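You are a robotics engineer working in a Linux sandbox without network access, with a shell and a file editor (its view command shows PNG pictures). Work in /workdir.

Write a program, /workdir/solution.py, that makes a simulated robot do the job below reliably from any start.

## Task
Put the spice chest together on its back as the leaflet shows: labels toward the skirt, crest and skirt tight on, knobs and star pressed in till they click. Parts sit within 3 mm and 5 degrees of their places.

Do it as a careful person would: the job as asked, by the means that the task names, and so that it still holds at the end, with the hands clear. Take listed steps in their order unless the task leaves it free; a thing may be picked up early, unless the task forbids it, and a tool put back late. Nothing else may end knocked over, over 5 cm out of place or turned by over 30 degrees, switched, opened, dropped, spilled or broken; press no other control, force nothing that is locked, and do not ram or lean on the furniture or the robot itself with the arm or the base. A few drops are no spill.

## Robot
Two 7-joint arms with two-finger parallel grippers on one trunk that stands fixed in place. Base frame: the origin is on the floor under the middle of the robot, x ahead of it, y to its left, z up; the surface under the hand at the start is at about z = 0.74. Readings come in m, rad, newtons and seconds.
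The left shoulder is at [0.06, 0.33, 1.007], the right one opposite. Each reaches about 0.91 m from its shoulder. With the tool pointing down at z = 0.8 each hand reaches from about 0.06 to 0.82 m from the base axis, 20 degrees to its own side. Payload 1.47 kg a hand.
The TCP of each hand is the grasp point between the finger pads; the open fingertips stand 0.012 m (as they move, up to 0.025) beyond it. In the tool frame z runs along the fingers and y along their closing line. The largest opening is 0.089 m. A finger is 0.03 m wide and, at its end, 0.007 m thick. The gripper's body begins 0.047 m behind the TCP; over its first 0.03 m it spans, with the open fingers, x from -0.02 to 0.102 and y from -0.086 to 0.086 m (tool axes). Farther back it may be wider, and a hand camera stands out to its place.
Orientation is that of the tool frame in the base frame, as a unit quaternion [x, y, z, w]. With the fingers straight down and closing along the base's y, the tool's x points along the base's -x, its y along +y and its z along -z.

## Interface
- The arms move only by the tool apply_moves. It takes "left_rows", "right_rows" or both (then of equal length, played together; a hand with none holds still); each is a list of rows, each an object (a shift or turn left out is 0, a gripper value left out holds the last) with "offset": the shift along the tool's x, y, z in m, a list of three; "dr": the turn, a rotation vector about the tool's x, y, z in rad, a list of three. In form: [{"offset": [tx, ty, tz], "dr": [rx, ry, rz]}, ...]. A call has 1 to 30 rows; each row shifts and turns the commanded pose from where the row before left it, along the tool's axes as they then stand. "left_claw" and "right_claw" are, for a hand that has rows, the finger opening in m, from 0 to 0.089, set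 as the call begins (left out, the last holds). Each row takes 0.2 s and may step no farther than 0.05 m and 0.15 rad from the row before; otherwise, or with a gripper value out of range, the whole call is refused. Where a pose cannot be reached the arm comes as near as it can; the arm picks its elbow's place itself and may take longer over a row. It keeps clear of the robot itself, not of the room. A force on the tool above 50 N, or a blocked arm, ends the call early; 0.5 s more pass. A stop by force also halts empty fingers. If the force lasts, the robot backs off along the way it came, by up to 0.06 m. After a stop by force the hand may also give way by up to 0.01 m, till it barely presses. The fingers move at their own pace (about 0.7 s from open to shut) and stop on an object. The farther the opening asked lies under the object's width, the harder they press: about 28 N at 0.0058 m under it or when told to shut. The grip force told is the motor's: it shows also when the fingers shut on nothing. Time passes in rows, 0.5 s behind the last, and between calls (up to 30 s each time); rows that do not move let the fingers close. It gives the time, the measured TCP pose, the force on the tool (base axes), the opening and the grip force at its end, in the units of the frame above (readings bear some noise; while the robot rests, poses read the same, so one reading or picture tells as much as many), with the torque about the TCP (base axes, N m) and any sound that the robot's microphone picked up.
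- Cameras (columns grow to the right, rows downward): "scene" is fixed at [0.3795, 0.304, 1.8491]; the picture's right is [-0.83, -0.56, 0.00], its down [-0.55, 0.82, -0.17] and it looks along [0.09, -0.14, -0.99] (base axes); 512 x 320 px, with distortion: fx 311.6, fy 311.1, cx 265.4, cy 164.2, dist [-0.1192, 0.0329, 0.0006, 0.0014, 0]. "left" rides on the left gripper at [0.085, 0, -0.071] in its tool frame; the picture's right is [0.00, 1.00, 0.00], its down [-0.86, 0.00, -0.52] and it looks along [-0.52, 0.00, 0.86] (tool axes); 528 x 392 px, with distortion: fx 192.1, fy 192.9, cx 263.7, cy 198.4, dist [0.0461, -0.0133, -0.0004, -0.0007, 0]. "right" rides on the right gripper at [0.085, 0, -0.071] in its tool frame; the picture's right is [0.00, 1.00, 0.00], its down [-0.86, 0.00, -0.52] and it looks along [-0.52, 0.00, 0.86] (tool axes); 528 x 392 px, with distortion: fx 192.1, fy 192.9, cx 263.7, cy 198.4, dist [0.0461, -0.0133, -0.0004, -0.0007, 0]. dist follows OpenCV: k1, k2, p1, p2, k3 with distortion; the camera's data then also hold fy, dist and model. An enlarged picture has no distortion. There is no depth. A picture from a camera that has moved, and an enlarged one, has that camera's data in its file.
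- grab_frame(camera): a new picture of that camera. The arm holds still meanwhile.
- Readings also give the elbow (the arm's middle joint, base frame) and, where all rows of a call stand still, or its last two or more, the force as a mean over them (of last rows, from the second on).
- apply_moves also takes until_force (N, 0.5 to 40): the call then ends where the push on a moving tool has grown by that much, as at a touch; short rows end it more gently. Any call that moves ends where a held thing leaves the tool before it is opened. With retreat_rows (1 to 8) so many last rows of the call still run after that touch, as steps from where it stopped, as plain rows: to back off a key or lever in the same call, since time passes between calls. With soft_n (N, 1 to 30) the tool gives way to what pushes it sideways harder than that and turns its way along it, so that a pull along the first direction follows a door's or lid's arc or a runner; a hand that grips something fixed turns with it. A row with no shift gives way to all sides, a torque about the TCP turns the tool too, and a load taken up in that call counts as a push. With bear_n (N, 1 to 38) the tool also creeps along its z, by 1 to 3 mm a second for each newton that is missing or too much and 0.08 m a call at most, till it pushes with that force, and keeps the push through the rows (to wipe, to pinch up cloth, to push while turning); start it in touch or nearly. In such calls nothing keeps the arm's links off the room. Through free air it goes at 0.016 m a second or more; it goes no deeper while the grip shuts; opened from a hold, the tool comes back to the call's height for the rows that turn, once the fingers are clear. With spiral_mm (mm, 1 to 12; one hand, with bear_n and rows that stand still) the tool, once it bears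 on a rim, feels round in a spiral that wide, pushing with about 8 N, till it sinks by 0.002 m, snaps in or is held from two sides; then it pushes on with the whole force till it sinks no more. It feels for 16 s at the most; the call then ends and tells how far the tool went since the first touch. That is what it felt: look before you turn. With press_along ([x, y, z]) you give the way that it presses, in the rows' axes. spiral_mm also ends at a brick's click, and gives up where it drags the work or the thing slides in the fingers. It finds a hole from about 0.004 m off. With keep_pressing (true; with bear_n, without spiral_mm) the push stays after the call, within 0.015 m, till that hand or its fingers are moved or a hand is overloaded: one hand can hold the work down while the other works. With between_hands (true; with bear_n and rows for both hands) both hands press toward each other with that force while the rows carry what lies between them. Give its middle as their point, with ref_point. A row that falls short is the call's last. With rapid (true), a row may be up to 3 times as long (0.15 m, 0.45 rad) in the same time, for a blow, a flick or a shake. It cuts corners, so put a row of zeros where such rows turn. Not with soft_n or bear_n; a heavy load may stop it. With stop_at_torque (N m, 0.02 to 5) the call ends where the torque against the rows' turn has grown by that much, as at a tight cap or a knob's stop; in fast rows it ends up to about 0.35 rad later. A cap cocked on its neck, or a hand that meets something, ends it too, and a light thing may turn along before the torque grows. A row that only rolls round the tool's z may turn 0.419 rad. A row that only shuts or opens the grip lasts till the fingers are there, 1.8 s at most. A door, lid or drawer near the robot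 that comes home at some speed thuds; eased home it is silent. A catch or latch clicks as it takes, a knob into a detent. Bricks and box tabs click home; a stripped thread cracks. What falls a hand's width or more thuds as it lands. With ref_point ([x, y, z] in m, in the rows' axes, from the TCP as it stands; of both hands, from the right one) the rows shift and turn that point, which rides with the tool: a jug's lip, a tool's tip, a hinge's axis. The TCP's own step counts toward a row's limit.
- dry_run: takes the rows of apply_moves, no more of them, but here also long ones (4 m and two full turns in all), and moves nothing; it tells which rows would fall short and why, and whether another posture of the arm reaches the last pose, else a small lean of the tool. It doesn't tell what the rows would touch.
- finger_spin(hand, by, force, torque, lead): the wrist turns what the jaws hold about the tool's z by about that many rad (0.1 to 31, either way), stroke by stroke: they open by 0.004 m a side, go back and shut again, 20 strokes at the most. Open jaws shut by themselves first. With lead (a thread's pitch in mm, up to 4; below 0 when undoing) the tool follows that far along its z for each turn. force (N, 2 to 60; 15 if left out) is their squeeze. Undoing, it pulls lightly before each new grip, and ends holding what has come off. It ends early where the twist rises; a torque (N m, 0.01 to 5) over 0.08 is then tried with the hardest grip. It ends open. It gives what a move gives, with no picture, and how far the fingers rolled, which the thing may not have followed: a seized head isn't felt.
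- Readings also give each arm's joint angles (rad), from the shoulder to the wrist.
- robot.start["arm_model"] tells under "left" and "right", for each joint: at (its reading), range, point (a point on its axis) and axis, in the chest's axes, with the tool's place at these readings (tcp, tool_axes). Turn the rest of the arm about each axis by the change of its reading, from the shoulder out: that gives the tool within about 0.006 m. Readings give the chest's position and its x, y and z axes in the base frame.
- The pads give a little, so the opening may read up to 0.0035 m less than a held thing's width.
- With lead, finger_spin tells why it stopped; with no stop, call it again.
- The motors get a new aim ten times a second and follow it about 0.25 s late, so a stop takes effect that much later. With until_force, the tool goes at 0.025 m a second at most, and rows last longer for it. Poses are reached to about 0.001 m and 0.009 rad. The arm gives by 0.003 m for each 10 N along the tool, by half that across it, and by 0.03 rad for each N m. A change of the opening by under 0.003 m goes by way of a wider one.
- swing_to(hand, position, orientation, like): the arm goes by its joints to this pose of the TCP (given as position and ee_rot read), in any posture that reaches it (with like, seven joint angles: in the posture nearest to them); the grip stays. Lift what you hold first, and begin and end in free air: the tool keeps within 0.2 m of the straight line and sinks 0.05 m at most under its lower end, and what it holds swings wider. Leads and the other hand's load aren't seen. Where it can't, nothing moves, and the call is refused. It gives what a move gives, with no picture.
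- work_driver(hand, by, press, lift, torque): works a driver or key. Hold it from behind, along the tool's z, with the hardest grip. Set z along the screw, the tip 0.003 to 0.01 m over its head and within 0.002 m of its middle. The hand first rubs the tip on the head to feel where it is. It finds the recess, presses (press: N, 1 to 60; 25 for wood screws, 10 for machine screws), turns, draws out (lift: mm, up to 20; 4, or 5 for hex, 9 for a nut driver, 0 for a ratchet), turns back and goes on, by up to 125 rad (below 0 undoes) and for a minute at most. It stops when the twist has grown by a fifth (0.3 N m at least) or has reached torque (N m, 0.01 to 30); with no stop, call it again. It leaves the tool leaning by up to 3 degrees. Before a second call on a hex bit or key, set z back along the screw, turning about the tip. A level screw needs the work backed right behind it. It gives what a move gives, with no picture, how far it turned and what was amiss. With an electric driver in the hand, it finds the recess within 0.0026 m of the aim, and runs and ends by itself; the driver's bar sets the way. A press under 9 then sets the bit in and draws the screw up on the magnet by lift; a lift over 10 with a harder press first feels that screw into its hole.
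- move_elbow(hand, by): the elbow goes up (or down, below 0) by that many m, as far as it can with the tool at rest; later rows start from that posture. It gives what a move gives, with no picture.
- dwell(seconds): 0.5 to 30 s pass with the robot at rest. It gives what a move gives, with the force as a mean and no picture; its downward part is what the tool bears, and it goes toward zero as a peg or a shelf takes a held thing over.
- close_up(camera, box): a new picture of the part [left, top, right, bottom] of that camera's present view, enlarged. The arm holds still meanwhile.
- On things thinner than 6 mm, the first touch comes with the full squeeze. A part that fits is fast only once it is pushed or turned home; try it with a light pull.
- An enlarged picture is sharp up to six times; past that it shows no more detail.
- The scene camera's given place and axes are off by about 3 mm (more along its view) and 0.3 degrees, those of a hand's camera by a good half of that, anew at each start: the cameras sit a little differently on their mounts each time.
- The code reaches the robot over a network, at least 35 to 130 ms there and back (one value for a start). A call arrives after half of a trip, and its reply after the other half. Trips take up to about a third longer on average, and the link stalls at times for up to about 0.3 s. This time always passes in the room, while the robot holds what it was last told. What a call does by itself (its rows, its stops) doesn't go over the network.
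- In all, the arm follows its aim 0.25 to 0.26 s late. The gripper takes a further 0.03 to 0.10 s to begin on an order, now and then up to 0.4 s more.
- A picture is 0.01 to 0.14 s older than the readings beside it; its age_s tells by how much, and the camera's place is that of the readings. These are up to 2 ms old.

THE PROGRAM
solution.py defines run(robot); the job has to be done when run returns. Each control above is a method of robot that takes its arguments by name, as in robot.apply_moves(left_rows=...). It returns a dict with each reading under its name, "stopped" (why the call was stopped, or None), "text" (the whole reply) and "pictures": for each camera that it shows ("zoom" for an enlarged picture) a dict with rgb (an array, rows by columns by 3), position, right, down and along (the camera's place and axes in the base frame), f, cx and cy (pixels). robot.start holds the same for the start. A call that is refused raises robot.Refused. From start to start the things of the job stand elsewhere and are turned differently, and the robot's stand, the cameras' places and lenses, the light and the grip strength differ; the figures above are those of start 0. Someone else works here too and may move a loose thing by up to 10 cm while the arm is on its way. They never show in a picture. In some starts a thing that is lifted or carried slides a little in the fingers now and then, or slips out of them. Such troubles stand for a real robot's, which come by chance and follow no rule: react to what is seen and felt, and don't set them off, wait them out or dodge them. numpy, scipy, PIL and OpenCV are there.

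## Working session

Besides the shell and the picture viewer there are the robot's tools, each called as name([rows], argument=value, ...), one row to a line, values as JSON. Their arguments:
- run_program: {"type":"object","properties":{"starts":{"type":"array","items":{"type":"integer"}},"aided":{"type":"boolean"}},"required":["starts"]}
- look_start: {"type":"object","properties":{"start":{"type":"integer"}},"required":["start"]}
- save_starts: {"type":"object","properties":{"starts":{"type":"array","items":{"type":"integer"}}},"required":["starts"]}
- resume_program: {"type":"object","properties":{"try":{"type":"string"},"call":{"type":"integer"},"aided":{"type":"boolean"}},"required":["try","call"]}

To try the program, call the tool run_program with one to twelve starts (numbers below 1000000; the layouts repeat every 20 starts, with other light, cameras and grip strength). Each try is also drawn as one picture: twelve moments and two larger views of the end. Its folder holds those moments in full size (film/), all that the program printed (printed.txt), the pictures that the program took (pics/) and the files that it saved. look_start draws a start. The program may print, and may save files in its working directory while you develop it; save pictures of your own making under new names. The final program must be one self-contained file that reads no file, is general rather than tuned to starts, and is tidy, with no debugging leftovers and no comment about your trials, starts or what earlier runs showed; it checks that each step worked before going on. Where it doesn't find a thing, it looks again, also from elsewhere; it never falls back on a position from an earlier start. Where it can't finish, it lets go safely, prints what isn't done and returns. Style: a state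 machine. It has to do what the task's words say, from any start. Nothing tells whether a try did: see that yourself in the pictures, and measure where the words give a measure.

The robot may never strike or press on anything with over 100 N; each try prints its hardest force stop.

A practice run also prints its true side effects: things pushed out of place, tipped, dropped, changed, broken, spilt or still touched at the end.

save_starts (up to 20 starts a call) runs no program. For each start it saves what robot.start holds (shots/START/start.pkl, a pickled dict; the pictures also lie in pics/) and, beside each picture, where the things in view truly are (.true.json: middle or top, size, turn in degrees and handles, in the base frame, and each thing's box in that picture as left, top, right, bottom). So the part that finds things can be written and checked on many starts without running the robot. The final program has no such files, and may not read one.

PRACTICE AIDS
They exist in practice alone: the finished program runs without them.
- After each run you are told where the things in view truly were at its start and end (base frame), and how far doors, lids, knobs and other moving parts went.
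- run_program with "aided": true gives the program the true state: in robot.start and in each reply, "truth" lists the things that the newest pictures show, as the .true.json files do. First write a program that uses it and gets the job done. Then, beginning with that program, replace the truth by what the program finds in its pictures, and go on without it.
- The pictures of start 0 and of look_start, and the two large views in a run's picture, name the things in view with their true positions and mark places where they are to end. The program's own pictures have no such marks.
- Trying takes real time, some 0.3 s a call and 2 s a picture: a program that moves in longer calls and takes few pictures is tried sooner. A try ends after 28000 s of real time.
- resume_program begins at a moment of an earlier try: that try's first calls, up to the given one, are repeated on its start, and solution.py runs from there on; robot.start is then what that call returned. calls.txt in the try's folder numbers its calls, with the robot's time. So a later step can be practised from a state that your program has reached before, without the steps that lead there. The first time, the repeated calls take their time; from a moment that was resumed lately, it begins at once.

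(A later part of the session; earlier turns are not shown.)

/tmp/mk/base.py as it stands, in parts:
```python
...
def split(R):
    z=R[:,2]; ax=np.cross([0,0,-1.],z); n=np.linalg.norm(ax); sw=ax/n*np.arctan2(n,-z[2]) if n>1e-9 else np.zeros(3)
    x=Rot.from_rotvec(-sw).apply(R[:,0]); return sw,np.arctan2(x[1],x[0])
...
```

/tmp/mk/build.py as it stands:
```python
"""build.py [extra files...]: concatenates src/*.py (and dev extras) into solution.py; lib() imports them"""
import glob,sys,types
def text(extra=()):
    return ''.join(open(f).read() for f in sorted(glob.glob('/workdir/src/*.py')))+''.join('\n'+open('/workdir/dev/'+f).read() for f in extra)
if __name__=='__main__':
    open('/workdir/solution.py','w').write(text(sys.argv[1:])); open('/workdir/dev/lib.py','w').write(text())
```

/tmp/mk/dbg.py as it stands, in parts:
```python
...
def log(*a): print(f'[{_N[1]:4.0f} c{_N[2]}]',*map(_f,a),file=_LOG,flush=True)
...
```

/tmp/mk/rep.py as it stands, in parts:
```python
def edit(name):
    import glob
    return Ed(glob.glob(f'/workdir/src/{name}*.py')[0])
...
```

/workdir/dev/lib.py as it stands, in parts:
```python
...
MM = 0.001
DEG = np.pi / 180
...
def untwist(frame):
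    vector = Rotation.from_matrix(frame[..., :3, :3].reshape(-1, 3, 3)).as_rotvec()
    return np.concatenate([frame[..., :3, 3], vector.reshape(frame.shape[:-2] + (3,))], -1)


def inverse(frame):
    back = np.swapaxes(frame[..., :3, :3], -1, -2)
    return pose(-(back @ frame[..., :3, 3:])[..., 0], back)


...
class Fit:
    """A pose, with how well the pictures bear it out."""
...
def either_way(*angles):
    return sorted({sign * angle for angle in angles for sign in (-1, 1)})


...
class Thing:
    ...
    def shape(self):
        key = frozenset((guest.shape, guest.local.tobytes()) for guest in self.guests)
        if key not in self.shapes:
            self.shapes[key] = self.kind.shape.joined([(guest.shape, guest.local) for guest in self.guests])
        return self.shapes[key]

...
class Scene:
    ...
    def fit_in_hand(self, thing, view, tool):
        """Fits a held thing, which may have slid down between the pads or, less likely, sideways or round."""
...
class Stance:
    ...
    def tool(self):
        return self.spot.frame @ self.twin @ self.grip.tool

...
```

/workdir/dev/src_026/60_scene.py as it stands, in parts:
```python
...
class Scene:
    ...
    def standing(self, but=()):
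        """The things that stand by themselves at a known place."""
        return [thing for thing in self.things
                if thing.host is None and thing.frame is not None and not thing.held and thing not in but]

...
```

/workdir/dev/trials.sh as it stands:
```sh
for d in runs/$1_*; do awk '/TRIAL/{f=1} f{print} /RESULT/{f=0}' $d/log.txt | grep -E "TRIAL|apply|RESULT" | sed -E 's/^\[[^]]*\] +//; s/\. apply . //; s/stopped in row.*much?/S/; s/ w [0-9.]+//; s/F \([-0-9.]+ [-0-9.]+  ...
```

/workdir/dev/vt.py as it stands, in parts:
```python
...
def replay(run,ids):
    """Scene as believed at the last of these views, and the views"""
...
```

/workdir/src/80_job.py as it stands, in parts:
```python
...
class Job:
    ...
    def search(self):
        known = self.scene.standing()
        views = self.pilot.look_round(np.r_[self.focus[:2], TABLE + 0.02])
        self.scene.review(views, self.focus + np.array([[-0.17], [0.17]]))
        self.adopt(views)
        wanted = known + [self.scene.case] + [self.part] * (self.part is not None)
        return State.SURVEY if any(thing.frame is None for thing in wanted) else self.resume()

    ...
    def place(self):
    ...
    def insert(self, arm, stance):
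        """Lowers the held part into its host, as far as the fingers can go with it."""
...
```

View /tmp/a.png

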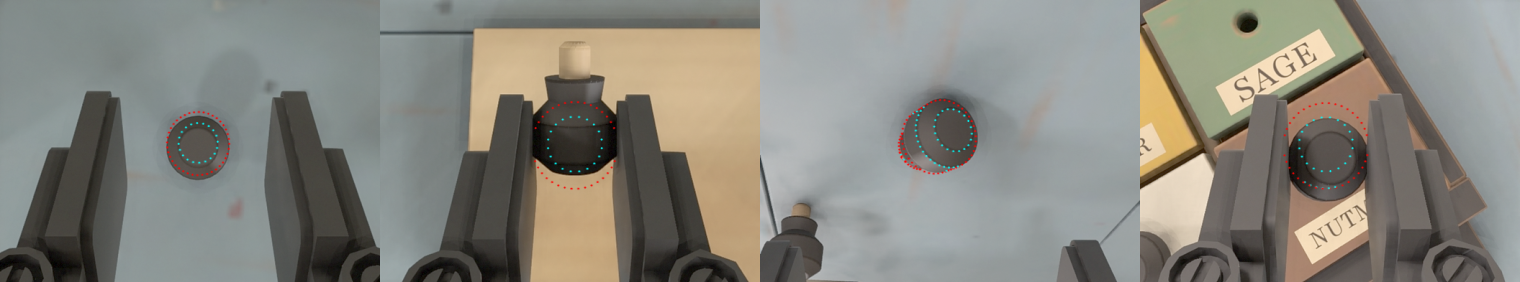

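```bash
cd /workdir; grep -n "heart" src/30_shapes.py; cat > /tmp/e.py <<'EOF'
import sys
sys.path.insert(0,'/workdir/dev')
from rep import edit
with edit('60') as r:
    r('''        spins = either_way(5, 10, 15) * (thing is self.star)
''','''        small = thing in self.pegs
        spins = either_way(5, 10, 15) * (thing is self.star)
        pitches = either_way(0, 8, 16, 24) + either_way(40, 55, 70, 85, 100) * (thing in self.knobs)
''')
    r('''        best, pads = Fit(thing.frame), tool[:3, 3] + 15 * MM * axes[:, 2]
        mishaps = ([(0, pitch, 0) for pitch in either_way(0, 8, 16, 24)] + [(0, 0, spin) for spin in spins]
''','''        pads = place(thing.frame, shape.heart[None])[0] if small else tool[:3, 3] + 15 * MM * axes[:, 2]
        best = Fit(thing.frame)
        mishaps = ([(0, pitch, 0) for pitch in pitches] + [(0, 0, spin) for spin in spins]
''')
    r("np.arange(0, 24, 3)","range(0, 12 if small else 24, 3)")
    r("aside == pitch == spin == 0 and not spins","aside == pitch == 0 and not small")
EOF
python /tmp/e.py; python dev/build.py dbg.py tail.py; cat > /tmp/p.py <<'EOF'
import sys,re,time; sys.path.insert(0,'/workdir/dev')
from vt import *
k=int(sys.argv[1]); n=0; T=0
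runs=sorted(glob.glob('/workdir/runs/02[56]_*'))+['/workdir/runs/023_start60','/workdir/runs/023_start68']
for run in runs[k::2]:
    for l in open(run+'/log.txt'):
        m=re.search(r'hand (knob|star) v (\d+) (\w+) (\S+) (\S+) \((.*)\)',l)
        if not m: continue
        S,V=replay(run,[int(m[2])]); v=V[0]; t=[t for t in S.things if t.held][0]
        t0=time.process_time(); f=S.fit_in_hand(t,v,v.tool); T+=time.process_time()-t0; n+=1
        d=untwist(inverse(t.frame)@f.frame)*np.r_[[1000]*3,[1/DEG]*3]; o=np.array(m[6].split(),float)
        if np.abs(d-o).max()>1.5 or not f.good: print(run[14:],m[1],m[2],'old',m[3],m[4],o.tolist(),'new',f.good,round(f.outline,2),round(f.colour,2),d.round(1).tolist(),flush=True)
print(n,T/n)
EOF
cd dev; (OMP_NUM_THREADS=1 python /tmp/p.py 0 > /tmp/o0 2>&1 &  OMP_NUM_THREADS=1 python /tmp/p.py 1 > /tmp/o1 2>&1; wait); cat /tmp/o0 /tmp/o1
```

```text
117:        self.heart = self.faces[self.face_tints == COLOUR[self.colour], 0].mean(0)
025_start158 knob 98 old BAD 0.46 [-9.1, -0.1, -0.8, 0.0, 1.0, 0.0] new False 0.46 -0.37 [-9.1, -0.1, -0.8, 0.0, 1.0, 0.0]
026_start176 knob 122 old ok 0.64 [-0.8, -0.3, -20.9, 0.1, -0.4, -0.0] new True 0.92 0.82 [-3.0, -0.5, -3.8, 0.1, 0.1, -0.0]
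026_start176 knob 124 old ok 0.63 [0.0, -0.1, 0.1, 0.0, -0.2, -0.0] new True 0.66 0.88 [3.7, -0.0, -6.3, -0.0, -7.4, 0.0]
023_start60 knob 110 old ok 0.72 [9.2, -0.2, -3.8, 0.0, -0.2, 0.0] new True 0.86 0.48 [-1.4, -0.5, -4.2, -0.0, -0.7, -0.0]
023_start60 knob 113 old ok 0.73 [-0.5, -0.3, -6.3, 0.1, -0.4, -0.0] new True 0.93 0.63 [1.7, -0.6, 0.2, 0.1, -7.7, -0.0]
97 0.7955596817319587
025_start106 knob 108 old ok 0.80 [0.0, -0.3, -0.7, 0.1, -1.0, 0.0] new True 0.9 0.88 [-0.8, -0.3, -1.2, 0.1, 1.8, -0.0]
025_start106 knob 111 old ok 0.75 [-0.8, -0.1, -6.2, 0.0, -0.7, -0.0] new True 0.94 0.81 [-2.2, -0.3, -0.2, 0.1, 0.4, -0.0]
026_start171 knob 102 old ok 0.60 [2.0, 0.0, -21.7, -0.0, 0.0, 0.0] new True 0.66 0.78 [23.9, -0.1, 23.2, 0.0, -100.1, 0.0]
026_start171 knob 104 old ok 0.61 [0.4, 0.0, -0.0, -0.0, 0.6, 0.0] new True 0.64 0.87 [2.6, 0.1, -0.1, -0.0, -0.2, 0.0]
023_start68 knob 129 old ok 0.63 [5.5, -0.2, -2.7, -0.1, -0.7, -0.0] new True 0.88 0.61 [-1.7, -0.6, -2.8, -0.0, 0.1, 0.0]
110 0.7748633447000001
```

```bash
cd /workdir; sed -i 's/either_way(40, 55, 70, 85, 100)/either_way(*range(40, 131, 15))/' src/60_scene.py; grep -H " hand .* v " runs/02[56]_*/log.txt | grep -v "hand knob\|hand star" | awk '{for(i=1;i<=NF;i++) if($i ~ /^\(/){x=substr($i,2);y=$(i+1);z=$(i+2);a=$(i+3);b=$(i+4); if(x*x+y*y+z*z>25||a*a+b*b>49||$(i-2)<0.6) print}}' | sed 's/runs.//; s/.log.txt//; s/  */ /g' | cut -c1-130; cat > /tmp/e.py <<'EOF'
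import sys
sys.path.insert(0,'/workdir/dev')
from rep import edit
with edit('65') as r:
    r('''        for thing in scene.standing([scene.case, *scene.fixtures, *but]):
''','''        parked = [peg for peg in scene.stand.guests if peg.frame is not None and peg not in but]
        for thing in scene.standing([scene.case, *scene.fixtures, *but]) + parked:
''')
EOF
python /tmp/e.py; grep -n "def frame" -A5 src/55_parts.py; python dev/build.py dbg.py tail.py; awk 'length>120' src/*.py; cd dev; (OMP_NUM_THREADS=1 timeout 280 python mock.py 8:9:1 > /tmp/o0 2>&1 & OMP_NUM_THREADS=1 timeout 280 python mock.py 1:6:4 > /tmp/o1 2>&1; wait); cat /tmp/o0 /tmp/o1 | cut -c1-260
```

```text
025_start104:[ 405 c227] hand red drawer v 61 ok 0.81 0.89 (-0.3 -1.3 -6.6 -0.7 0.3 -0.3) lean 0.87
025_start113:[ 435 c253] hand red drawer v 68 ok 0.64 0.78 (9.9 0.1 3.3 0.1 -0.1 -0.4) lean 0.43
025_start113:[ 475 c270] hand red drawer v 72 ok 0.54 0.64 (0.3 -0.2 -2.0 -0.0 0.1 0.2) lean 0.26
025_start155:[ 89 c34] hand long divider v 13 ok 0.75 0.82 (-0.5 -0.1 -20.0 -0.0 -0.1 0.1) lean 0.18
025_start158:[ 146 c80] hand short divider v 24 ok 0.90 0.81 (-0.3 -0.2 -12.6 0.1 -0.1 -0.2) lean 0.09
025_start158:[ 456 c286] hand cream drawer v 78 ok 0.57 0.87 (-2.3 0.0 -6.5 0.1 -0.2 0.2) lean 0.30
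026_start164:[ 368 c207] hand green drawer v 56 ok 0.83 0.75 (0.4 0.6 -6.2 0.1 0.0 -0.0) lean 0.17
026_start164:[ 407 c233] hand red drawer v 63 ok 0.86 0.91 (-0.9 -0.2 -8.0 -0.4 0.4 -0.2) lean 0.61
026_start165:[ 407 c241] hand red drawer v 68 ok 0.89 0.82 (0.4 7.3 -0.6 -0.2 -0.1 0.6) lean 0.41
026_start171:[ 384 c237] hand cream drawer v 66 ok 0.83 0.91 (0.0 18.3 -15.1 15.2 0.1 0.2) lean 15.07
026_start173:[ 456 c273] hand blue drawer v 77 ok 0.85 0.82 (0.9 -0.5 -5.4 0.1 -0.7 0.0) lean 0.64
026_start173:[ 542 c329] hand red drawer v 92 ok 0.89 0.90 (8.8 -0.3 -4.7 0.1 -0.0 0.1) lean 0.25
026_start176:[ 88 c49] hand case v 18 ok 0.61 0.85 (0.1 -0.6 -23.8 0.1 -0.0 0.2) lean 0.03
026_start176:[ 393 c245] hand cream drawer v 67 ok 0.84 0.93 (0.2 1.0 -5.2 -0.0 0.2 -0.1) lean 0.24
026_start176:[ 475 c290] hand brown drawer v 78 BAD 0.34 0.62 (0.5 -0.2 -0.7 -0.1 -0.1 0.1) lean 0.12
115:    def frame(self):
116-        """Its pose, or None while that isn't known."""
117-        if self.host is None:
118-            return self.local
119-        return None if self.root.local is None else self.host.frame @ self.local
120-
The spice chest is put together.
8 time 932 calls 415 pics 153 cpu {'CHOOSE': 19, 'APPROACH': 20, 'GRIP': 2, 'CARRY': 29, 'PLACE': 5, 'PUSH': 2}
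   knob*:l <15>knob*:l15 case:l <16/1.0>long:l15 short:l^23 short:l^23 skirt*:l crest:l knob*:r skirt:l green:l^8 <15>brown:l15^23 <30>blue:r30^14 <15>red:r15^11 <15>cream*:r15 cream:l^8 <30>yellow:r30^26 <30>star:l30^4 knob:l <15>knob*:l28^0 <2>knob*:l63 <27>
The spice chest is put together.
1 time 743 calls 329 pics 134 cpu {'CHOOSE': 4, 'APPROACH': 5, 'CARRY': 6, 'PLACE': 5, 'PUSH': 2}
   case:l <15>long:l15 short:l^23 <15>short:l15^24 crest:l <15>red*:l15 skirt:l red:l^8 blue:l^8 <15>green:l15^11 brown:l^7 <30>cream:l30^26 <15>yellow:l15^23 star:l knob:l <30>knob:l30^3 knob:l <30>knob:l30^3 <15>knob*:r15 knob:l knob:l
The spice chest is put together.
5 time 728 calls 326 pics 131 cpu {'CHOOSE': 4, 'APPROACH': 5, 'CARRY': 5, 'PLACE': 5, 'PUSH': 2}
   star*:l case:l <15>long:l15 short:l^22 short:l^22 crest:l skirt:l blue:l^7 <15>green:l15^11 brown:l^7 <45/0.8>red:r45^10 <30>yellow:r30^14 <45/0.4>cream:r45^22 star:l knob:l knob:l <15>knob:l15 <15>knob:r15 <15>knob:l15 knob:l
```

run_program(starts=[168,180,183,186,187,188,190,192,194,198,199,202])

```text
start 168: the program ran to its end; ended at 981 s after 557 calls; force stops 0; side effects: none; picture: runs/028_start168/film.png
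truly, at the start (base frame, m): black spice chest case middle [0.684, 0.152, 0.771], turned -89.0 degrees; long slotted divider middle [0.804, 0.385, 0.776], turned -90.0 degrees; short slotted divider middle [0.716, 0.385, 0.776], turned -90.0 degrees; short slotted divider middle [0.76, 0.385, 0.776], turned -90.0 degrees; red spice drawer middle [0.694, -0.205, 0.774], turned -100.0 degrees; yellow spice drawer middle [0.695, -0.29, 0.774], turned 15.0 degrees; green spice drawer middle [0.509, -0.05, 0.774], turned -135.0 degrees; blue spice drawer middle [0.758, -0.022, 0.774], turned 14.0 degrees; cream spice drawer middle [0.784, -0.218, 0.774], turned 169.0 degrees; brown spice drawer middle [0.655, -0.07, 0.774], turned -14.0 degrees; arched crest board middle [0.637, 0.381, 0.748], turned -88.0 degrees; scalloped skirt board middle [0.538, 0.432, 0.748], turned -85.0 degrees; wooden drawer knob middle [0.574, 0.216, 0.754], turned -148.0 degrees; wooden drawer knob middle [0.545, 0.15, 0.754], turned 110.0 degrees; wooden drawer knob middle [0.636, -0.135, 0.754], turned -98.0 degrees; wooden drawer knob middle [0.53, 0.095, 0.754], turned 113.0 degrees
truly, at the end (base frame, m): black spice chest case middle [0.57, 0.103, 0.771], turned -180.0 degrees; long slotted divider middle [0.57, 0.103, 0.774], turned 0.0 degrees; short slotted divider middle [0.602, 0.103, 0.774], turned -90.0 degrees; short slotted divider middle [0.539, 0.103, 0.774], turned -90.0 degrees; red spice drawer middle [0.507, 0.13, 0.78], turned 0.0 degrees; yellow spice drawer middle [0.569, 0.13, 0.78], turned 0.0 degrees; green spice drawer middle [0.633, 0.131, 0.78], turned 0.0 degrees; blue spice drawer middle [0.507, 0.077, 0.78], turned 0.0 degrees; cream spice drawer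 middle [0.57, 0.077, 0.78], turned 0.0 degrees; brown spice drawer middle [0.633, 0.078, 0.78], turned 0.0 degrees; arched crest board middle [0.57, 0.192, 0.748], turned 0.0 degrees; scalloped skirt board middle [0.571, 0.025, 0.748], turned -180.0 degrees; wooden drawer knob middle [0.507, 0.134, 0.821], turned 127.0 degrees; wooden drawer knob middle [0.57, 0.081, 0.821], turned 113.0 degrees; wooden drawer knob middle [0.507, 0.081, 0.821], turned -101.0 degrees; wooden drawer knob middle [0.569, 0.134, 0.821], turned 140.0 degrees
The spice chest is put together.

start 180: the program ran to its end; ended at 822 s after 492 calls; force stops 0; side effects: none; picture: runs/028_start180/film.png
truly, at the start (base frame, m): black spice chest case middle [0.523, 0.215, 0.771], turned 22.0 degrees; long slotted divider middle [0.704, 0.485, 0.776], turned -90.0 degrees; short slotted divider middle [0.616, 0.485, 0.776], turned -90.0 degrees; short slotted divider middle [0.66, 0.485, 0.776], turned -90.0 degrees; red spice drawer middle [0.624, 0.024, 0.774], turned 3.0 degrees; yellow spice drawer middle [0.672, -0.124, 0.774], turned -142.0 degrees; green spice drawer middle [0.855, -0.059, 0.774], turned -87.0 degrees; blue spice drawer middle [0.738, 0.112, 0.774], turned 154.0 degrees; cream spice drawer middle [0.743, 0.023, 0.774], turned 72.0 degrees; brown spice drawer middle [0.57, -0.131, 0.774], turned 101.0 degrees; arched crest board middle [0.518, 0.461, 0.748], turned -79.0 degrees; scalloped skirt board middle [0.405, 0.467, 0.748], turned 95.0 degrees; wooden drawer knob middle [0.52, -0.181, 0.754], turned -78.0 degrees; wooden drawer knob middle [0.366, 0.005, 0.754], turned -115.0 degrees; wooden drawer knob middle [0.62, -0.047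, 0.754], turned 170.0 degrees; wooden drawer knob middle [0.43, 0.08, 0.754], turned 111.0 degrees
truly, at the end (base frame, m): black spice chest case middle [0.508, 0.217, 0.771], turned 91.0 degrees; long slotted divider middle [0.508, 0.217, 0.774], turned -89.0 degrees; short slotted divider middle [0.507, 0.249, 0.774], turned -179.0 degrees; short slotted divider middle [0.508, 0.186, 0.774], turned -179.0 degrees; red spice drawer middle [0.534, 0.281, 0.78], turned -90.0 degrees; yellow spice drawer middle [0.534, 0.218, 0.78], turned -89.0 degrees; green spice drawer middle [0.535, 0.154, 0.78], turned -89.0 degrees; blue spice drawer middle [0.48, 0.28, 0.78], turned -89.0 degrees; cream spice drawer middle [0.481, 0.218, 0.78], turned -89.0 degrees; brown spice drawer middle [0.482, 0.154, 0.78], turned -89.0 degrees; arched crest board middle [0.596, 0.218, 0.748], turned -89.0 degrees; scalloped skirt board middle [0.429, 0.216, 0.748], turned 91.0 degrees; wooden drawer knob middle [0.484, 0.28, 0.821], turned -9.0 degrees; wooden drawer knob middle [0.485, 0.218, 0.821], turned -105.0 degrees; wooden drawer knob middle [0.538, 0.281, 0.821], turned -177.0 degrees; wooden drawer knob middle [0.486, 0.154, 0.821], turned 101.0 degrees
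The spice chest is put together.

start 183: the program ran to its end; ended at 806 s after 478 calls; force stops 0; side effects: none; picture: runs/028_start183/film.png
truly, at the start (base frame, m): black spice chest case middle [0.607, 0.179, 0.771], turned 41.0 degrees; long slotted divider middle [0.704, 0.435, 0.776], turned -90.0 degrees; short slotted divider middle [0.616, 0.435, 0.776], turned -90.0 degrees; short slotted divider middle [0.66, 0.435, 0.776], turned -90.0 degrees; red spice drawer middle [0.723, -0.139, 0.774], turned -148.0 degrees; yellow spice drawer middle [0.82, -0.151, 0.774], turned -147.0 degrees; green spice drawer middle [0.6, -0.01, 0.774], turned 15.0 degrees; blue spice drawer middle [0.507, -0.095, 0.774], turned -90.0 degrees; cream spice drawer middle [0.621, -0.235, 0.774], turned 144.0 degrees; brown spice drawer middle [0.501, -0.307, 0.774], turned 177.0 degrees; arched crest board middle [0.47, 0.455, 0.748], turned -108.0 degrees; scalloped skirt board middle [0.37, 0.147, 0.748], turned -108.0 degrees; wooden drawer knob middle [0.699, -0.064, 0.754], turned 77.0 degrees; wooden drawer knob middle [0.404, -0.283, 0.754], turned -28.0 degrees; wooden drawer knob middle [0.388, -0.204, 0.754], turned 75.0 degrees; wooden drawer knob middle [0.515, 0.018, 0.754], turned -37.0 degrees
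truly, at the end (base frame, m): black spice chest case middle [0.51, 0.151, 0.771], turned 90.0 degrees; long slotted divider middle [0.511, 0.151, 0.774], turned -90.0 degrees; short slotted divider middle [0.511, 0.182, 0.774], turned 0.0 degrees; short slotted divider middle [0.511, 0.119, 0.774], turned 0.0 degrees; red spice drawer middle [0.538, 0.213, 0.78], turned -90.0 degrees; yellow spice drawer middle [0.538, 0.15, 0.78], turned -90.0 degrees; green spice drawer middle [0.537, 0.087, 0.78], turned -91.0 degrees; blue spice drawer middle [0.485, 0.213, 0.78], turned -90.0 degrees; cream spice drawer middle [0.484, 0.15, 0.78], turned -90.0 degrees; brown spice drawer middle [0.484, 0.088, 0.78], turned -90.0 degrees; arched crest board middle [0.599, 0.15, 0.748], turned -90.0 degrees; scalloped skirt board middle [0.432, 0.151, 0.748], turned 90.0 degrees; wooden drawer knob middle [0.541, 0.087, 0.821], turned 76.0 degrees; wooden drawer knob middle [0.489, 0.213, 0.821], turned 59.0 degrees; wooden drawer knob middle [0.542, 0.213, 0.821], turned 77.0 degrees; wooden drawer knob middle [0.488, 0.088, 0.821], turned -45.0 degrees
The spice chest is put together.

start 186: the program ran to its end; ended at 800 s after 497 calls; force stops 0; side effects: none; picture: runs/028_start186/film.png
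truly, at the start (base frame, m): black spice chest case middle [0.598, 0.279, 0.771], turned -175.0 degrees; long slotted divider middle [0.704, 0.535, 0.776], turned -90.0 degrees; short slotted divider middle [0.616, 0.535, 0.776], turned -90.0 degrees; short slotted divider middle [0.66, 0.535, 0.776], turned -90.0 degrees; red spice drawer middle [0.622, 0.125, 0.774], turned -125.0 degrees; yellow spice drawer middle [0.774, -0.116, 0.774], turned 14.0 degrees; green spice drawer middle [0.406, 0.229, 0.774], turned 84.0 degrees; blue spice drawer middle [0.634, 0.038, 0.774], turned 14.0 degrees; cream spice drawer middle [0.495, -0.205, 0.774], turned -84.0 degrees; brown spice drawer middle [0.654, -0.131, 0.774], turned -63.0 degrees; arched crest board middle [0.496, 0.511, 0.748], turned -89.0 degrees; scalloped skirt board middle [0.406, 0.603, 0.748], turned -86.0 degrees; wooden drawer knob middle [0.742, 0.193, 0.754], turned -128.0 degrees; wooden drawer knob middle [0.798, 0.049, 0.754], turned -20.0 degrees; wooden drawer knob middle [0.552, -0.121, 0.75], turned 120.0 degrees; wooden drawer knob middle [0.367, -0.071, 0.754], turned 114.0 degrees
truly, at the end (base frame, m): black spice chest case middle [0.605, 0.276, 0.771], turned -175.0 degrees; long slotted divider middle [0.604, 0.276, 0.774], turned -175.0 degrees; short slotted divider middle [0.636, 0.279, 0.774], turned -85.0 degrees; short slotted divider middle [0.573, 0.273, 0.774], turned -85.0 degrees; red spice drawer middle [0.539, 0.297, 0.78], turned 5.0 degrees; yellow spice drawer middle [0.602, 0.303, 0.78], turned 6.0 degrees; green spice drawer middle [0.665, 0.309, 0.78], turned 5.0 degrees; blue spice drawer middle [0.544, 0.243, 0.78], turned 5.0 degrees; cream spice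 drawer middle [0.608, 0.25, 0.78], turned 6.0 degrees; brown spice drawer middle [0.67, 0.256, 0.78], turned 6.0 degrees; arched crest board middle [0.596, 0.364, 0.748], turned 5.0 degrees; scalloped skirt board middle [0.612, 0.198, 0.748], turned -175.0 degrees; wooden drawer knob middle [0.67, 0.26, 0.821], turned -120.0 degrees; wooden drawer knob middle [0.607, 0.254, 0.821], turned -10.0 degrees; wooden drawer knob middle [0.664, 0.313, 0.821], turned 175.0 degrees; wooden drawer knob middle [0.601, 0.307, 0.821], turned 102.0 degrees
The spice chest is put together.

start 187: the program ran to its end; ended at 1269 s after 754 calls; force stops 0; side effects: none; picture: runs/028_start187/film.png
truly, at the start (base frame, m): black spice chest case middle [0.687, 0.173, 0.771], turned -174.0 degrees; long slotted divider middle [0.754, 0.385, 0.776], turned -90.0 degrees; short slotted divider middle [0.666, 0.385, 0.776], turned -90.0 degrees; short slotted divider middle [0.71, 0.385, 0.776], turned -90.0 degrees; red spice drawer middle [0.568, 0.04, 0.774], turned 15.0 degrees; yellow spice drawer middle [0.505, -0.36, 0.774], turned 81.0 degrees; green spice drawer middle [0.751, -0.039, 0.774], turned 10.0 degrees; blue spice drawer middle [0.661, -0.057, 0.774], turned -5.0 degrees; cream spice drawer middle [0.765, -0.127, 0.774], turned 124.0 degrees; brown spice drawer middle [0.672, -0.249, 0.774], turned 55.0 degrees; arched crest board middle [0.589, 0.384, 0.748], turned -94.0 degrees; scalloped skirt board middle [0.465, 0.378, 0.748], turned -77.0 degrees; wooden drawer knob middle [0.665, -0.332, 0.754], turned 14.0 degrees; wooden drawer knob middle [0.544, -0.149, 0.754], turned -64.0 degrees; wooden drawer knob middle [0.427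, -0.335, 0.754], turned -153.0 degrees; wooden drawer knob middle [0.803, -0.302, 0.754], turned -64.0 degrees
truly, at the end (base frame, m): black spice chest case middle [0.581, 0.127, 0.771], turned 152.0 degrees; long slotted divider middle [0.581, 0.127, 0.774], turned -28.0 degrees; short slotted divider middle [0.553, 0.142, 0.774], turned -118.0 degrees; short slotted divider middle [0.609, 0.113, 0.774], turned -118.0 degrees; red spice drawer middle [0.623, 0.074, 0.78], turned 152.0 degrees; yellow spice drawer middle [0.569, 0.104, 0.78], turned 152.0 degrees; green spice drawer middle [0.513, 0.134, 0.78], turned 152.0 degrees; blue spice drawer middle [0.649, 0.122, 0.78], turned 152.0 degrees; cream spice drawer middle [0.593, 0.151, 0.78], turned 152.0 degrees; brown spice drawer middle [0.538, 0.18, 0.78], turned 152.0 degrees; arched crest board middle [0.54, 0.049, 0.748], turned 152.0 degrees; scalloped skirt board middle [0.618, 0.196, 0.748], turned -28.0 degrees; wooden drawer knob middle [0.536, 0.177, 0.821], turned -7.0 degrees; wooden drawer knob middle [0.567, 0.101, 0.821], turned -115.0 degrees; wooden drawer knob middle [0.647, 0.118, 0.821], turned -122.0 degrees; wooden drawer knob middle [0.591, 0.148, 0.821], turned -65.0 degrees
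Not done: knob

start 188: the program ran to its end; ended at 959 s after 589 calls; force stops 0; side effects: none; picture: runs/028_start188/film.png
truly, at the start (base frame, m): black spice chest case middle [0.684, 0.152, 0.771], turned -89.0 degrees; long slotted divider middle [0.804, 0.385, 0.776], turned -90.0 degrees; short slotted divider middle [0.716, 0.385, 0.776], turned -90.0 degrees; short slotted divider middle [0.76, 0.385, 0.776], turned -90.0 degrees; red spice drawer middle [0.694, -0.205, 0.774], turned -100.0 degrees; yellow spice drawer middle [0.695, -0.29, 0.774], turned 15.0 degrees; green spice drawer middle [0.509, -0.05, 0.774], turned -135.0 degrees; blue spice drawer middle [0.758, -0.022, 0.774], turned 14.0 degrees; cream spice drawer middle [0.784, -0.218, 0.774], turned 169.0 degrees; brown spice drawer middle [0.655, -0.07, 0.774], turned -14.0 degrees; arched crest board middle [0.637, 0.381, 0.748], turned -88.0 degrees; scalloped skirt board middle [0.538, 0.432, 0.748], turned -85.0 degrees; wooden drawer knob middle [0.574, 0.216, 0.754], turned -148.0 degrees; wooden drawer knob middle [0.545, 0.15, 0.754], turned 110.0 degrees; wooden drawer knob middle [0.636, -0.135, 0.754], turned -98.0 degrees; wooden drawer knob middle [0.53, 0.095, 0.754], turned 113.0 degrees
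truly, at the end (base frame, m): black spice chest case middle [0.574, 0.103, 0.771], turned -180.0 degrees; long slotted divider middle [0.574, 0.103, 0.774], turned 0.0 degrees; short slotted divider middle [0.606, 0.103, 0.774], turned -90.0 degrees; short slotted divider middle [0.543, 0.103, 0.774], turned -90.0 degrees; red spice drawer middle [0.511, 0.129, 0.78], turned 0.0 degrees; yellow spice drawer middle [0.574, 0.13, 0.78], turned 1.0 degrees; green spice drawer middle [0.637, 0.131, 0.78], turned 0.0 degrees; blue spice drawer middle [0.511, 0.076, 0.78], turned 0.0 degrees; cream spice drawer middle [0.574, 0.077, 0.78], turned 0.0 degrees; brown spice drawer middle [0.637, 0.077, 0.78], turned 0.0 degrees; arched crest board middle [0.573, 0.192, 0.748], turned 0.0 degrees; scalloped skirt board middle [0.574, 0.025, 0.748], turned -180.0 degrees; wooden drawer knob middle [0.511, 0.133, 0.821], turned 95.0 degrees; wooden drawer knob middle [0.511, 0.08, 0.821], turned 125.0 degrees; wooden drawer knob middle [0.574, 0.081, 0.821], turned -88.0 degrees; wooden drawer knob middle [0.574, 0.134, 0.821], turned 156.0 degrees
The spice chest is put together.

start 190: the program ran to its end; ended at 741 s after 467 calls; force stops 0; side effects: none; picture: runs/028_start190/film.png
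truly, at the start (base frame, m): black spice chest case middle [0.559, 0.187, 0.771], turned -16.0 degrees; long slotted divider middle [0.654, 0.535, 0.776], turned -90.0 degrees; short slotted divider middle [0.566, 0.535, 0.776], turned -90.0 degrees; short slotted divider middle [0.61, 0.535, 0.776], turned -90.0 degrees; red spice drawer middle [0.662, -0.145, 0.774], turned -129.0 degrees; yellow spice drawer middle [0.605, -0.034, 0.774], turned 162.0 degrees; green spice drawer middle [0.589, 0.38, 0.774], turned 81.0 degrees; blue spice drawer middle [0.471, 0.041, 0.774], turned -26.0 degrees; cream spice drawer middle [0.735, -0.055, 0.774], turned -88.0 degrees; brown spice drawer middle [0.373, -0.214, 0.774], turned -143.0 degrees; arched crest board middle [0.468, 0.478, 0.748], turned 82.0 degrees; scalloped skirt board middle [0.353, 0.486, 0.748], turned 87.0 degrees; wooden drawer knob middle [0.406, 0.183, 0.754], turned -11.0 degrees; wooden drawer knob middle [0.463, -0.051, 0.754], turned 102.0 degrees; wooden drawer knob middle [0.376, 0.101, 0.754], turned -174.0 degrees; wooden drawer knob middle [0.317, -0.151, 0.754], turned 94.0 degrees
truly, at the end (base frame, m): black spice chest case middle [0.525, 0.199, 0.771], turned -105.0 degrees; long slotted divider middle [0.525, 0.199, 0.774], turned -105.0 degrees; short slotted divider middle [0.533, 0.23, 0.774], turned -15.0 degrees; short slotted divider middle [0.517, 0.168, 0.774], turned -15.0 degrees; red spice drawer middle [0.566, 0.254, 0.78], turned -105.0 degrees; yellow spice drawer middle [0.55, 0.193, 0.78], turned -105.0 degrees; green spice drawer middle [0.535, 0.13, 0.78], turned -105.0 degrees; blue spice drawer middle [0.516, 0.267, 0.78], turned -105.0 degrees; cream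 spice drawer middle [0.5, 0.206, 0.78], turned -105.0 degrees; brown spice drawer middle [0.484, 0.145, 0.78], turned -105.0 degrees; arched crest board middle [0.61, 0.176, 0.748], turned -105.0 degrees; scalloped skirt board middle [0.449, 0.219, 0.748], turned 75.0 degrees; wooden drawer knob middle [0.504, 0.205, 0.821], turned -25.0 degrees; wooden drawer knob middle [0.554, 0.192, 0.821], turned 100.0 degrees; wooden drawer knob middle [0.488, 0.143, 0.821], turned 173.0 degrees; wooden drawer knob middle [0.52, 0.266, 0.821], turned 4.0 degrees
The spice chest is put together.

start 192: the program ran to its end; ended at 807 s after 477 calls; force stops 0; side effects: none; picture: runs/028_start192/film.png
truly, at the start (base frame, m): black spice chest case middle [0.566, 0.157, 0.771], turned 96.0 degrees; long slotted divider middle [0.704, 0.485, 0.776], turned -90.0 degrees; short slotted divider middle [0.616, 0.485, 0.776], turned -90.0 degrees; short slotted divider middle [0.66, 0.485, 0.776], turned -90.0 degrees; red spice drawer middle [0.558, -0.196, 0.774], turned 19.0 degrees; yellow spice drawer middle [0.555, -0.088, 0.774], turned -92.0 degrees; green spice drawer middle [0.7, 0.008, 0.774], turned 9.0 degrees; blue spice drawer middle [0.42, 0.255, 0.774], turned 73.0 degrees; cream spice drawer middle [0.792, -0.085, 0.774], turned 126.0 degrees; brown spice drawer middle [0.687, -0.106, 0.774], turned 89.0 degrees; arched crest board middle [0.509, 0.494, 0.748], turned -90.0 degrees; scalloped skirt board middle [0.427, 0.519, 0.748], turned 88.0 degrees; wooden drawer knob middle [0.439, 0.063, 0.754], turned 102.0 degrees; wooden drawer knob middle [0.681, 0.087, 0.754], turned -132.0 degrees; wooden drawer knob middle [0.542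, -0.148, 0.75], turned 99.0 degrees; wooden drawer knob middle [0.362, -0.143, 0.754], turned -53.0 degrees
truly, at the end (base frame, m): black spice chest case middle [0.539, 0.263, 0.771], turned 89.0 degrees; long slotted divider middle [0.539, 0.263, 0.774], turned -91.0 degrees; short slotted divider middle [0.54, 0.294, 0.774], turned -1.0 degrees; short slotted divider middle [0.539, 0.231, 0.774], turned 179.0 degrees; red spice drawer middle [0.512, 0.199, 0.78], turned 89.0 degrees; yellow spice drawer middle [0.513, 0.262, 0.78], turned 89.0 degrees; green spice drawer middle [0.514, 0.326, 0.78], turned 89.0 degrees; blue spice drawer middle [0.565, 0.199, 0.78], turned 89.0 degrees; cream spice drawer middle [0.565, 0.261, 0.78], turned 89.0 degrees; brown spice drawer middle [0.567, 0.325, 0.78], turned 89.0 degrees; arched crest board middle [0.451, 0.264, 0.748], turned 89.0 degrees; scalloped skirt board middle [0.618, 0.261, 0.748], turned -91.0 degrees; wooden drawer knob middle [0.508, 0.2, 0.821], turned 97.0 degrees; wooden drawer knob middle [0.561, 0.199, 0.821], turned -121.0 degrees; wooden drawer knob middle [0.509, 0.262, 0.821], turned 69.0 degrees; wooden drawer knob middle [0.51, 0.326, 0.821], turned -51.0 degrees
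The spice chest is put together.

start 194: the program ran to its end; ended at 713 s after 444 calls; force stops 0; side effects: none; picture: runs/028_start194/film.png
truly, at the start (base frame, m): black spice chest case middle [0.602, 0.191, 0.771], turned 97.0 degrees; long slotted divider middle [0.704, 0.485, 0.776], turned -90.0 degrees; short slotted divider middle [0.616, 0.485, 0.776], turned -90.0 degrees; short slotted divider middle [0.66, 0.485, 0.776], turned -90.0 degrees; red spice drawer middle [0.744, -0.022, 0.774], turned -178.0 degrees; yellow spice drawer middle [0.579, -0.165, 0.774], turned 1.0 degrees; green spice drawer middle [0.858, -0.165, 0.774], turned 162.0 degrees; blue spice drawer middle [0.484, -0.251, 0.774], turned -28.0 degrees; cream spice drawer middle [0.662, -0.196, 0.774], turned -79.0 degrees; brown spice drawer middle [0.551, -0.086, 0.774], turned -177.0 degrees; arched crest board middle [0.528, 0.46, 0.748], turned 106.0 degrees; scalloped skirt board middle [0.419, 0.499, 0.748], turned 88.0 degrees; wooden drawer knob middle [0.36, -0.089, 0.754], turned -54.0 degrees; wooden drawer knob middle [0.437, 0.234, 0.754], turned -31.0 degrees; wooden drawer knob middle [0.375, -0.241, 0.754], turned 149.0 degrees; wooden drawer knob middle [0.586, -0.223, 0.754], turned -121.0 degrees
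truly, at the end (base frame, m): black spice chest case middle [0.588, 0.139, 0.771], turned 15.0 degrees; long slotted divider middle [0.588, 0.139, 0.774], turned -165.0 degrees; short slotted divider middle [0.618, 0.147, 0.774], turned -75.0 degrees; short slotted divider middle [0.557, 0.131, 0.774], turned -75.0 degrees; red spice drawer middle [0.52, 0.149, 0.78], turned 15.0 degrees; yellow spice drawer middle [0.581, 0.165, 0.78], turned 15.0 degrees; green spice drawer middle [0.642, 0.18, 0.78], turned 15.0 degrees; blue spice drawer middle [0.534, 0.097, 0.78], turned 15.0 degrees; cream spice drawer middle [0.595, 0.113, 0.78], turned 15.0 degrees; brown spice drawer middle [0.656, 0.13, 0.78], turned 15.0 degrees; arched crest board middle [0.565, 0.224, 0.748], turned 15.0 degrees; scalloped skirt board middle [0.608, 0.063, 0.748], turned -165.0 degrees; wooden drawer knob middle [0.533, 0.101, 0.821], turned -60.0 degrees; wooden drawer knob middle [0.519, 0.153, 0.821], turned -42.0 degrees; wooden drawer knob middle [0.641, 0.184, 0.821], turned 141.0 degrees; wooden drawer knob middle [0.655, 0.133, 0.821], turned -102.0 degrees
The spice chest is put together.

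start 198: the program ran to its end; ended at 1053 s after 658 calls; force stops 0; side effects: none; picture: runs/028_start198/film.png
truly, at the start (base frame, m): black spice chest case middle [0.648, 0.118, 0.771], turned -9.0 degrees; long slotted divider middle [0.804, 0.435, 0.776], turned -90.0 degrees; short slotted divider middle [0.716, 0.435, 0.776], turned -90.0 degrees; short slotted divider middle [0.76, 0.435, 0.776], turned -90.0 degrees; red spice drawer middle [0.739, -0.166, 0.774], turned -86.0 degrees; yellow spice drawer middle [0.639, -0.258, 0.774], turned 75.0 degrees; green spice drawer middle [0.765, -0.024, 0.774], turned -73.0 degrees; blue spice drawer middle [0.664, -0.046, 0.774], turned -81.0 degrees; cream spice drawer middle [0.9, -0.235, 0.774], turned 143.0 degrees; brown spice drawer middle [0.649, -0.161, 0.774], turned -16.0 degrees; arched crest board middle [0.586, 0.342, 0.748], turned 97.0 degrees; scalloped skirt board middle [0.497, 0.542, 0.748], turned 93.0 degrees; wooden drawer knob middle [0.519, -0.027, 0.754], turned -66.0 degrees; wooden drawer knob middle [0.49, 0.206, 0.754], turned 13.0 degrees; wooden drawer knob middle [0.595, -0.007, 0.754], turned -150.0 degrees; wooden drawer knob middle [0.596, -0.059, 0.754], turned 130.0 degrees
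truly, at the end (base frame, m): black spice chest case middle [0.623, 0.197, 0.771], turned 166.0 degrees; long slotted divider middle [0.623, 0.197, 0.774], turned 166.0 degrees; short slotted divider middle [0.653, 0.19, 0.774], turned -104.0 degrees; short slotted divider middle [0.592, 0.205, 0.774], turned -104.0 degrees; red spice drawer middle [0.568, 0.238, 0.78], turned -13.0 degrees; yellow spice drawer middle [0.629, 0.224, 0.78], turned -14.0 degrees; green spice drawer middle [0.691, 0.208, 0.78], turned -14.0 degrees; blue spice drawer middle [0.555, 0.187, 0.78], turned -15.0 degrees; cream spice drawer middle [0.616, 0.172, 0.78], turned -14.0 degrees; brown spice drawer middle [0.678, 0.156, 0.78], turned -14.0 degrees; arched crest board middle [0.645, 0.283, 0.748], turned -14.0 degrees; scalloped skirt board middle [0.603, 0.121, 0.748], turned 166.0 degrees; wooden drawer knob middle [0.569, 0.242, 0.821], turned -63.0 degrees; wooden drawer knob middle [0.556, 0.191, 0.821], turned 22.0 degrees; wooden drawer knob middle [0.679, 0.16, 0.821], turned -157.0 degrees; wooden drawer knob middle [0.692, 0.212, 0.821], turned 117.0 degrees
Not done: star

start 199: the program ran to its end; ended at 773 s after 472 calls; force stops 0; side effects: none; picture: runs/028_start199/film.png
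truly, at the start (base frame, m): black spice chest case middle [0.537, 0.18, 0.771], turned -87.0 degrees; long slotted divider middle [0.704, 0.485, 0.776], turned -90.0 degrees; short slotted divider middle [0.616, 0.485, 0.776], turned -90.0 degrees; short slotted divider middle [0.66, 0.485, 0.776], turned -90.0 degrees; red spice drawer middle [0.672, 0.065, 0.774], turned -56.0 degrees; yellow spice drawer middle [0.514, -0.214, 0.774], turned -179.0 degrees; green spice drawer middle [0.775, -0.096, 0.774], turned -156.0 degrees; blue spice drawer middle [0.741, -0.198, 0.774], turned -116.0 degrees; cream spice drawer middle [0.639, -0.206, 0.774], turned 84.0 degrees; brown spice drawer middle [0.604, -0.067, 0.774], turned 150.0 degrees; arched crest board middle [0.445, 0.557, 0.748], turned -87.0 degrees; scalloped skirt board middle [0.407, 0.307, 0.748], turned -100.0 degrees; wooden drawer knob middle [0.575, 0.039, 0.754], turned -140.0 degrees; wooden drawer knob middle [0.41, -0.238, 0.754], turned 4.0 degrees; wooden drawer knob middle [0.437, 0.042, 0.754], turned 158.0 degrees; wooden drawer knob middle [0.726, -0.002, 0.754], turned 85.0 degrees
truly, at the end (base frame, m): black spice chest case middle [0.62, 0.253, 0.771], turned -44.0 degrees; long slotted divider middle [0.62, 0.253, 0.774], turned -44.0 degrees; short slotted divider middle [0.597, 0.275, 0.774], turned -134.0 degrees; short slotted divider middle [0.643, 0.231, 0.774], turned -134.0 degrees; red spice drawer middle [0.647, 0.19, 0.78], turned 136.0 degrees; yellow spice drawer middle [0.602, 0.233, 0.78], turned 136.0 degrees; green spice drawer middle [0.556, 0.277, 0.78], turned 136.0 degrees; blue spice drawer middle [0.684, 0.228, 0.78], turned 136.0 degrees; cream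 spice drawer middle [0.639, 0.272, 0.78], turned 136.0 degrees; brown spice drawer middle [0.593, 0.316, 0.78], turned 136.0 degrees; arched crest board middle [0.559, 0.189, 0.748], turned 136.0 degrees; scalloped skirt board middle [0.674, 0.309, 0.748], turned -44.0 degrees; wooden drawer knob middle [0.645, 0.187, 0.821], turned -153.0 degrees; wooden drawer knob middle [0.59, 0.313, 0.821], turned -8.0 degrees; wooden drawer knob middle [0.553, 0.274, 0.821], turned -154.0 degrees; wooden drawer knob middle [0.681, 0.225, 0.821], turned 71.0 degrees
The spice chest is put together.

start 202: the program ran to its end; ended at 739 s after 444 calls; force stops 0; side effects: none; picture: runs/028_start202/film.png
truly, at the start (base frame, m): black spice chest case middle [0.497, 0.199, 0.771], turned 170.0 degrees; long slotted divider middle [0.704, 0.485, 0.776], turned -90.0 degrees; short slotted divider middle [0.616, 0.485, 0.776], turned -90.0 degrees; short slotted divider middle [0.66, 0.485, 0.776], turned -90.0 degrees; red spice drawer middle [0.681, 0.084, 0.774], turned 77.0 degrees; yellow spice drawer middle [0.578, -0.256, 0.774], turned 91.0 degrees; green spice drawer middle [0.699, 0.201, 0.774], turned 84.0 degrees; blue spice drawer middle [0.508, 0.059, 0.774], turned 63.0 degrees; cream spice drawer middle [0.846, -0.16, 0.774], turned -180.0 degrees; brown spice drawer middle [0.583, -0.03, 0.774], turned 91.0 degrees; arched crest board middle [0.519, 0.486, 0.748], turned -96.0 degrees; scalloped skirt board middle [0.418, 0.502, 0.748], turned -97.0 degrees; wooden drawer knob middle [0.69, -0.189, 0.754], turned 18.0 degrees; wooden drawer knob middle [0.367, -0.092, 0.754], turned -92.0 degrees; wooden drawer knob middle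 [0.547, -0.089, 0.754], turned -74.0 degrees; wooden drawer knob middle [0.393, 0.079, 0.748], turned -150.0 degrees
truly, at the end (base frame, m): black spice chest case middle [0.508, 0.246, 0.771], turned 90.0 degrees; long slotted divider middle [0.508, 0.246, 0.774], turned -90.0 degrees; short slotted divider middle [0.508, 0.278, 0.774], turned 0.0 degrees; short slotted divider middle [0.508, 0.215, 0.774], turned -180.0 degrees; red spice drawer middle [0.535, 0.31, 0.78], turned -90.0 degrees; yellow spice drawer middle [0.535, 0.247, 0.78], turned -90.0 degrees; green spice drawer middle [0.535, 0.184, 0.78], turned -90.0 degrees; blue spice drawer middle [0.481, 0.31, 0.78], turned -90.0 degrees; cream spice drawer middle [0.482, 0.246, 0.78], turned -90.0 degrees; brown spice drawer middle [0.481, 0.184, 0.78], turned -90.0 degrees; arched crest board middle [0.597, 0.247, 0.748], turned -90.0 degrees; scalloped skirt board middle [0.43, 0.246, 0.748], turned 90.0 degrees; wooden drawer knob middle [0.539, 0.31, 0.821], turned 123.0 degrees; wooden drawer knob middle [0.485, 0.31, 0.821], turned -87.0 degrees; wooden drawer knob middle [0.486, 0.246, 0.821], turned -70.0 degrees; wooden drawer knob middle [0.485, 0.184, 0.821], turned -64.0 degrees
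The spice chest is put together.
```

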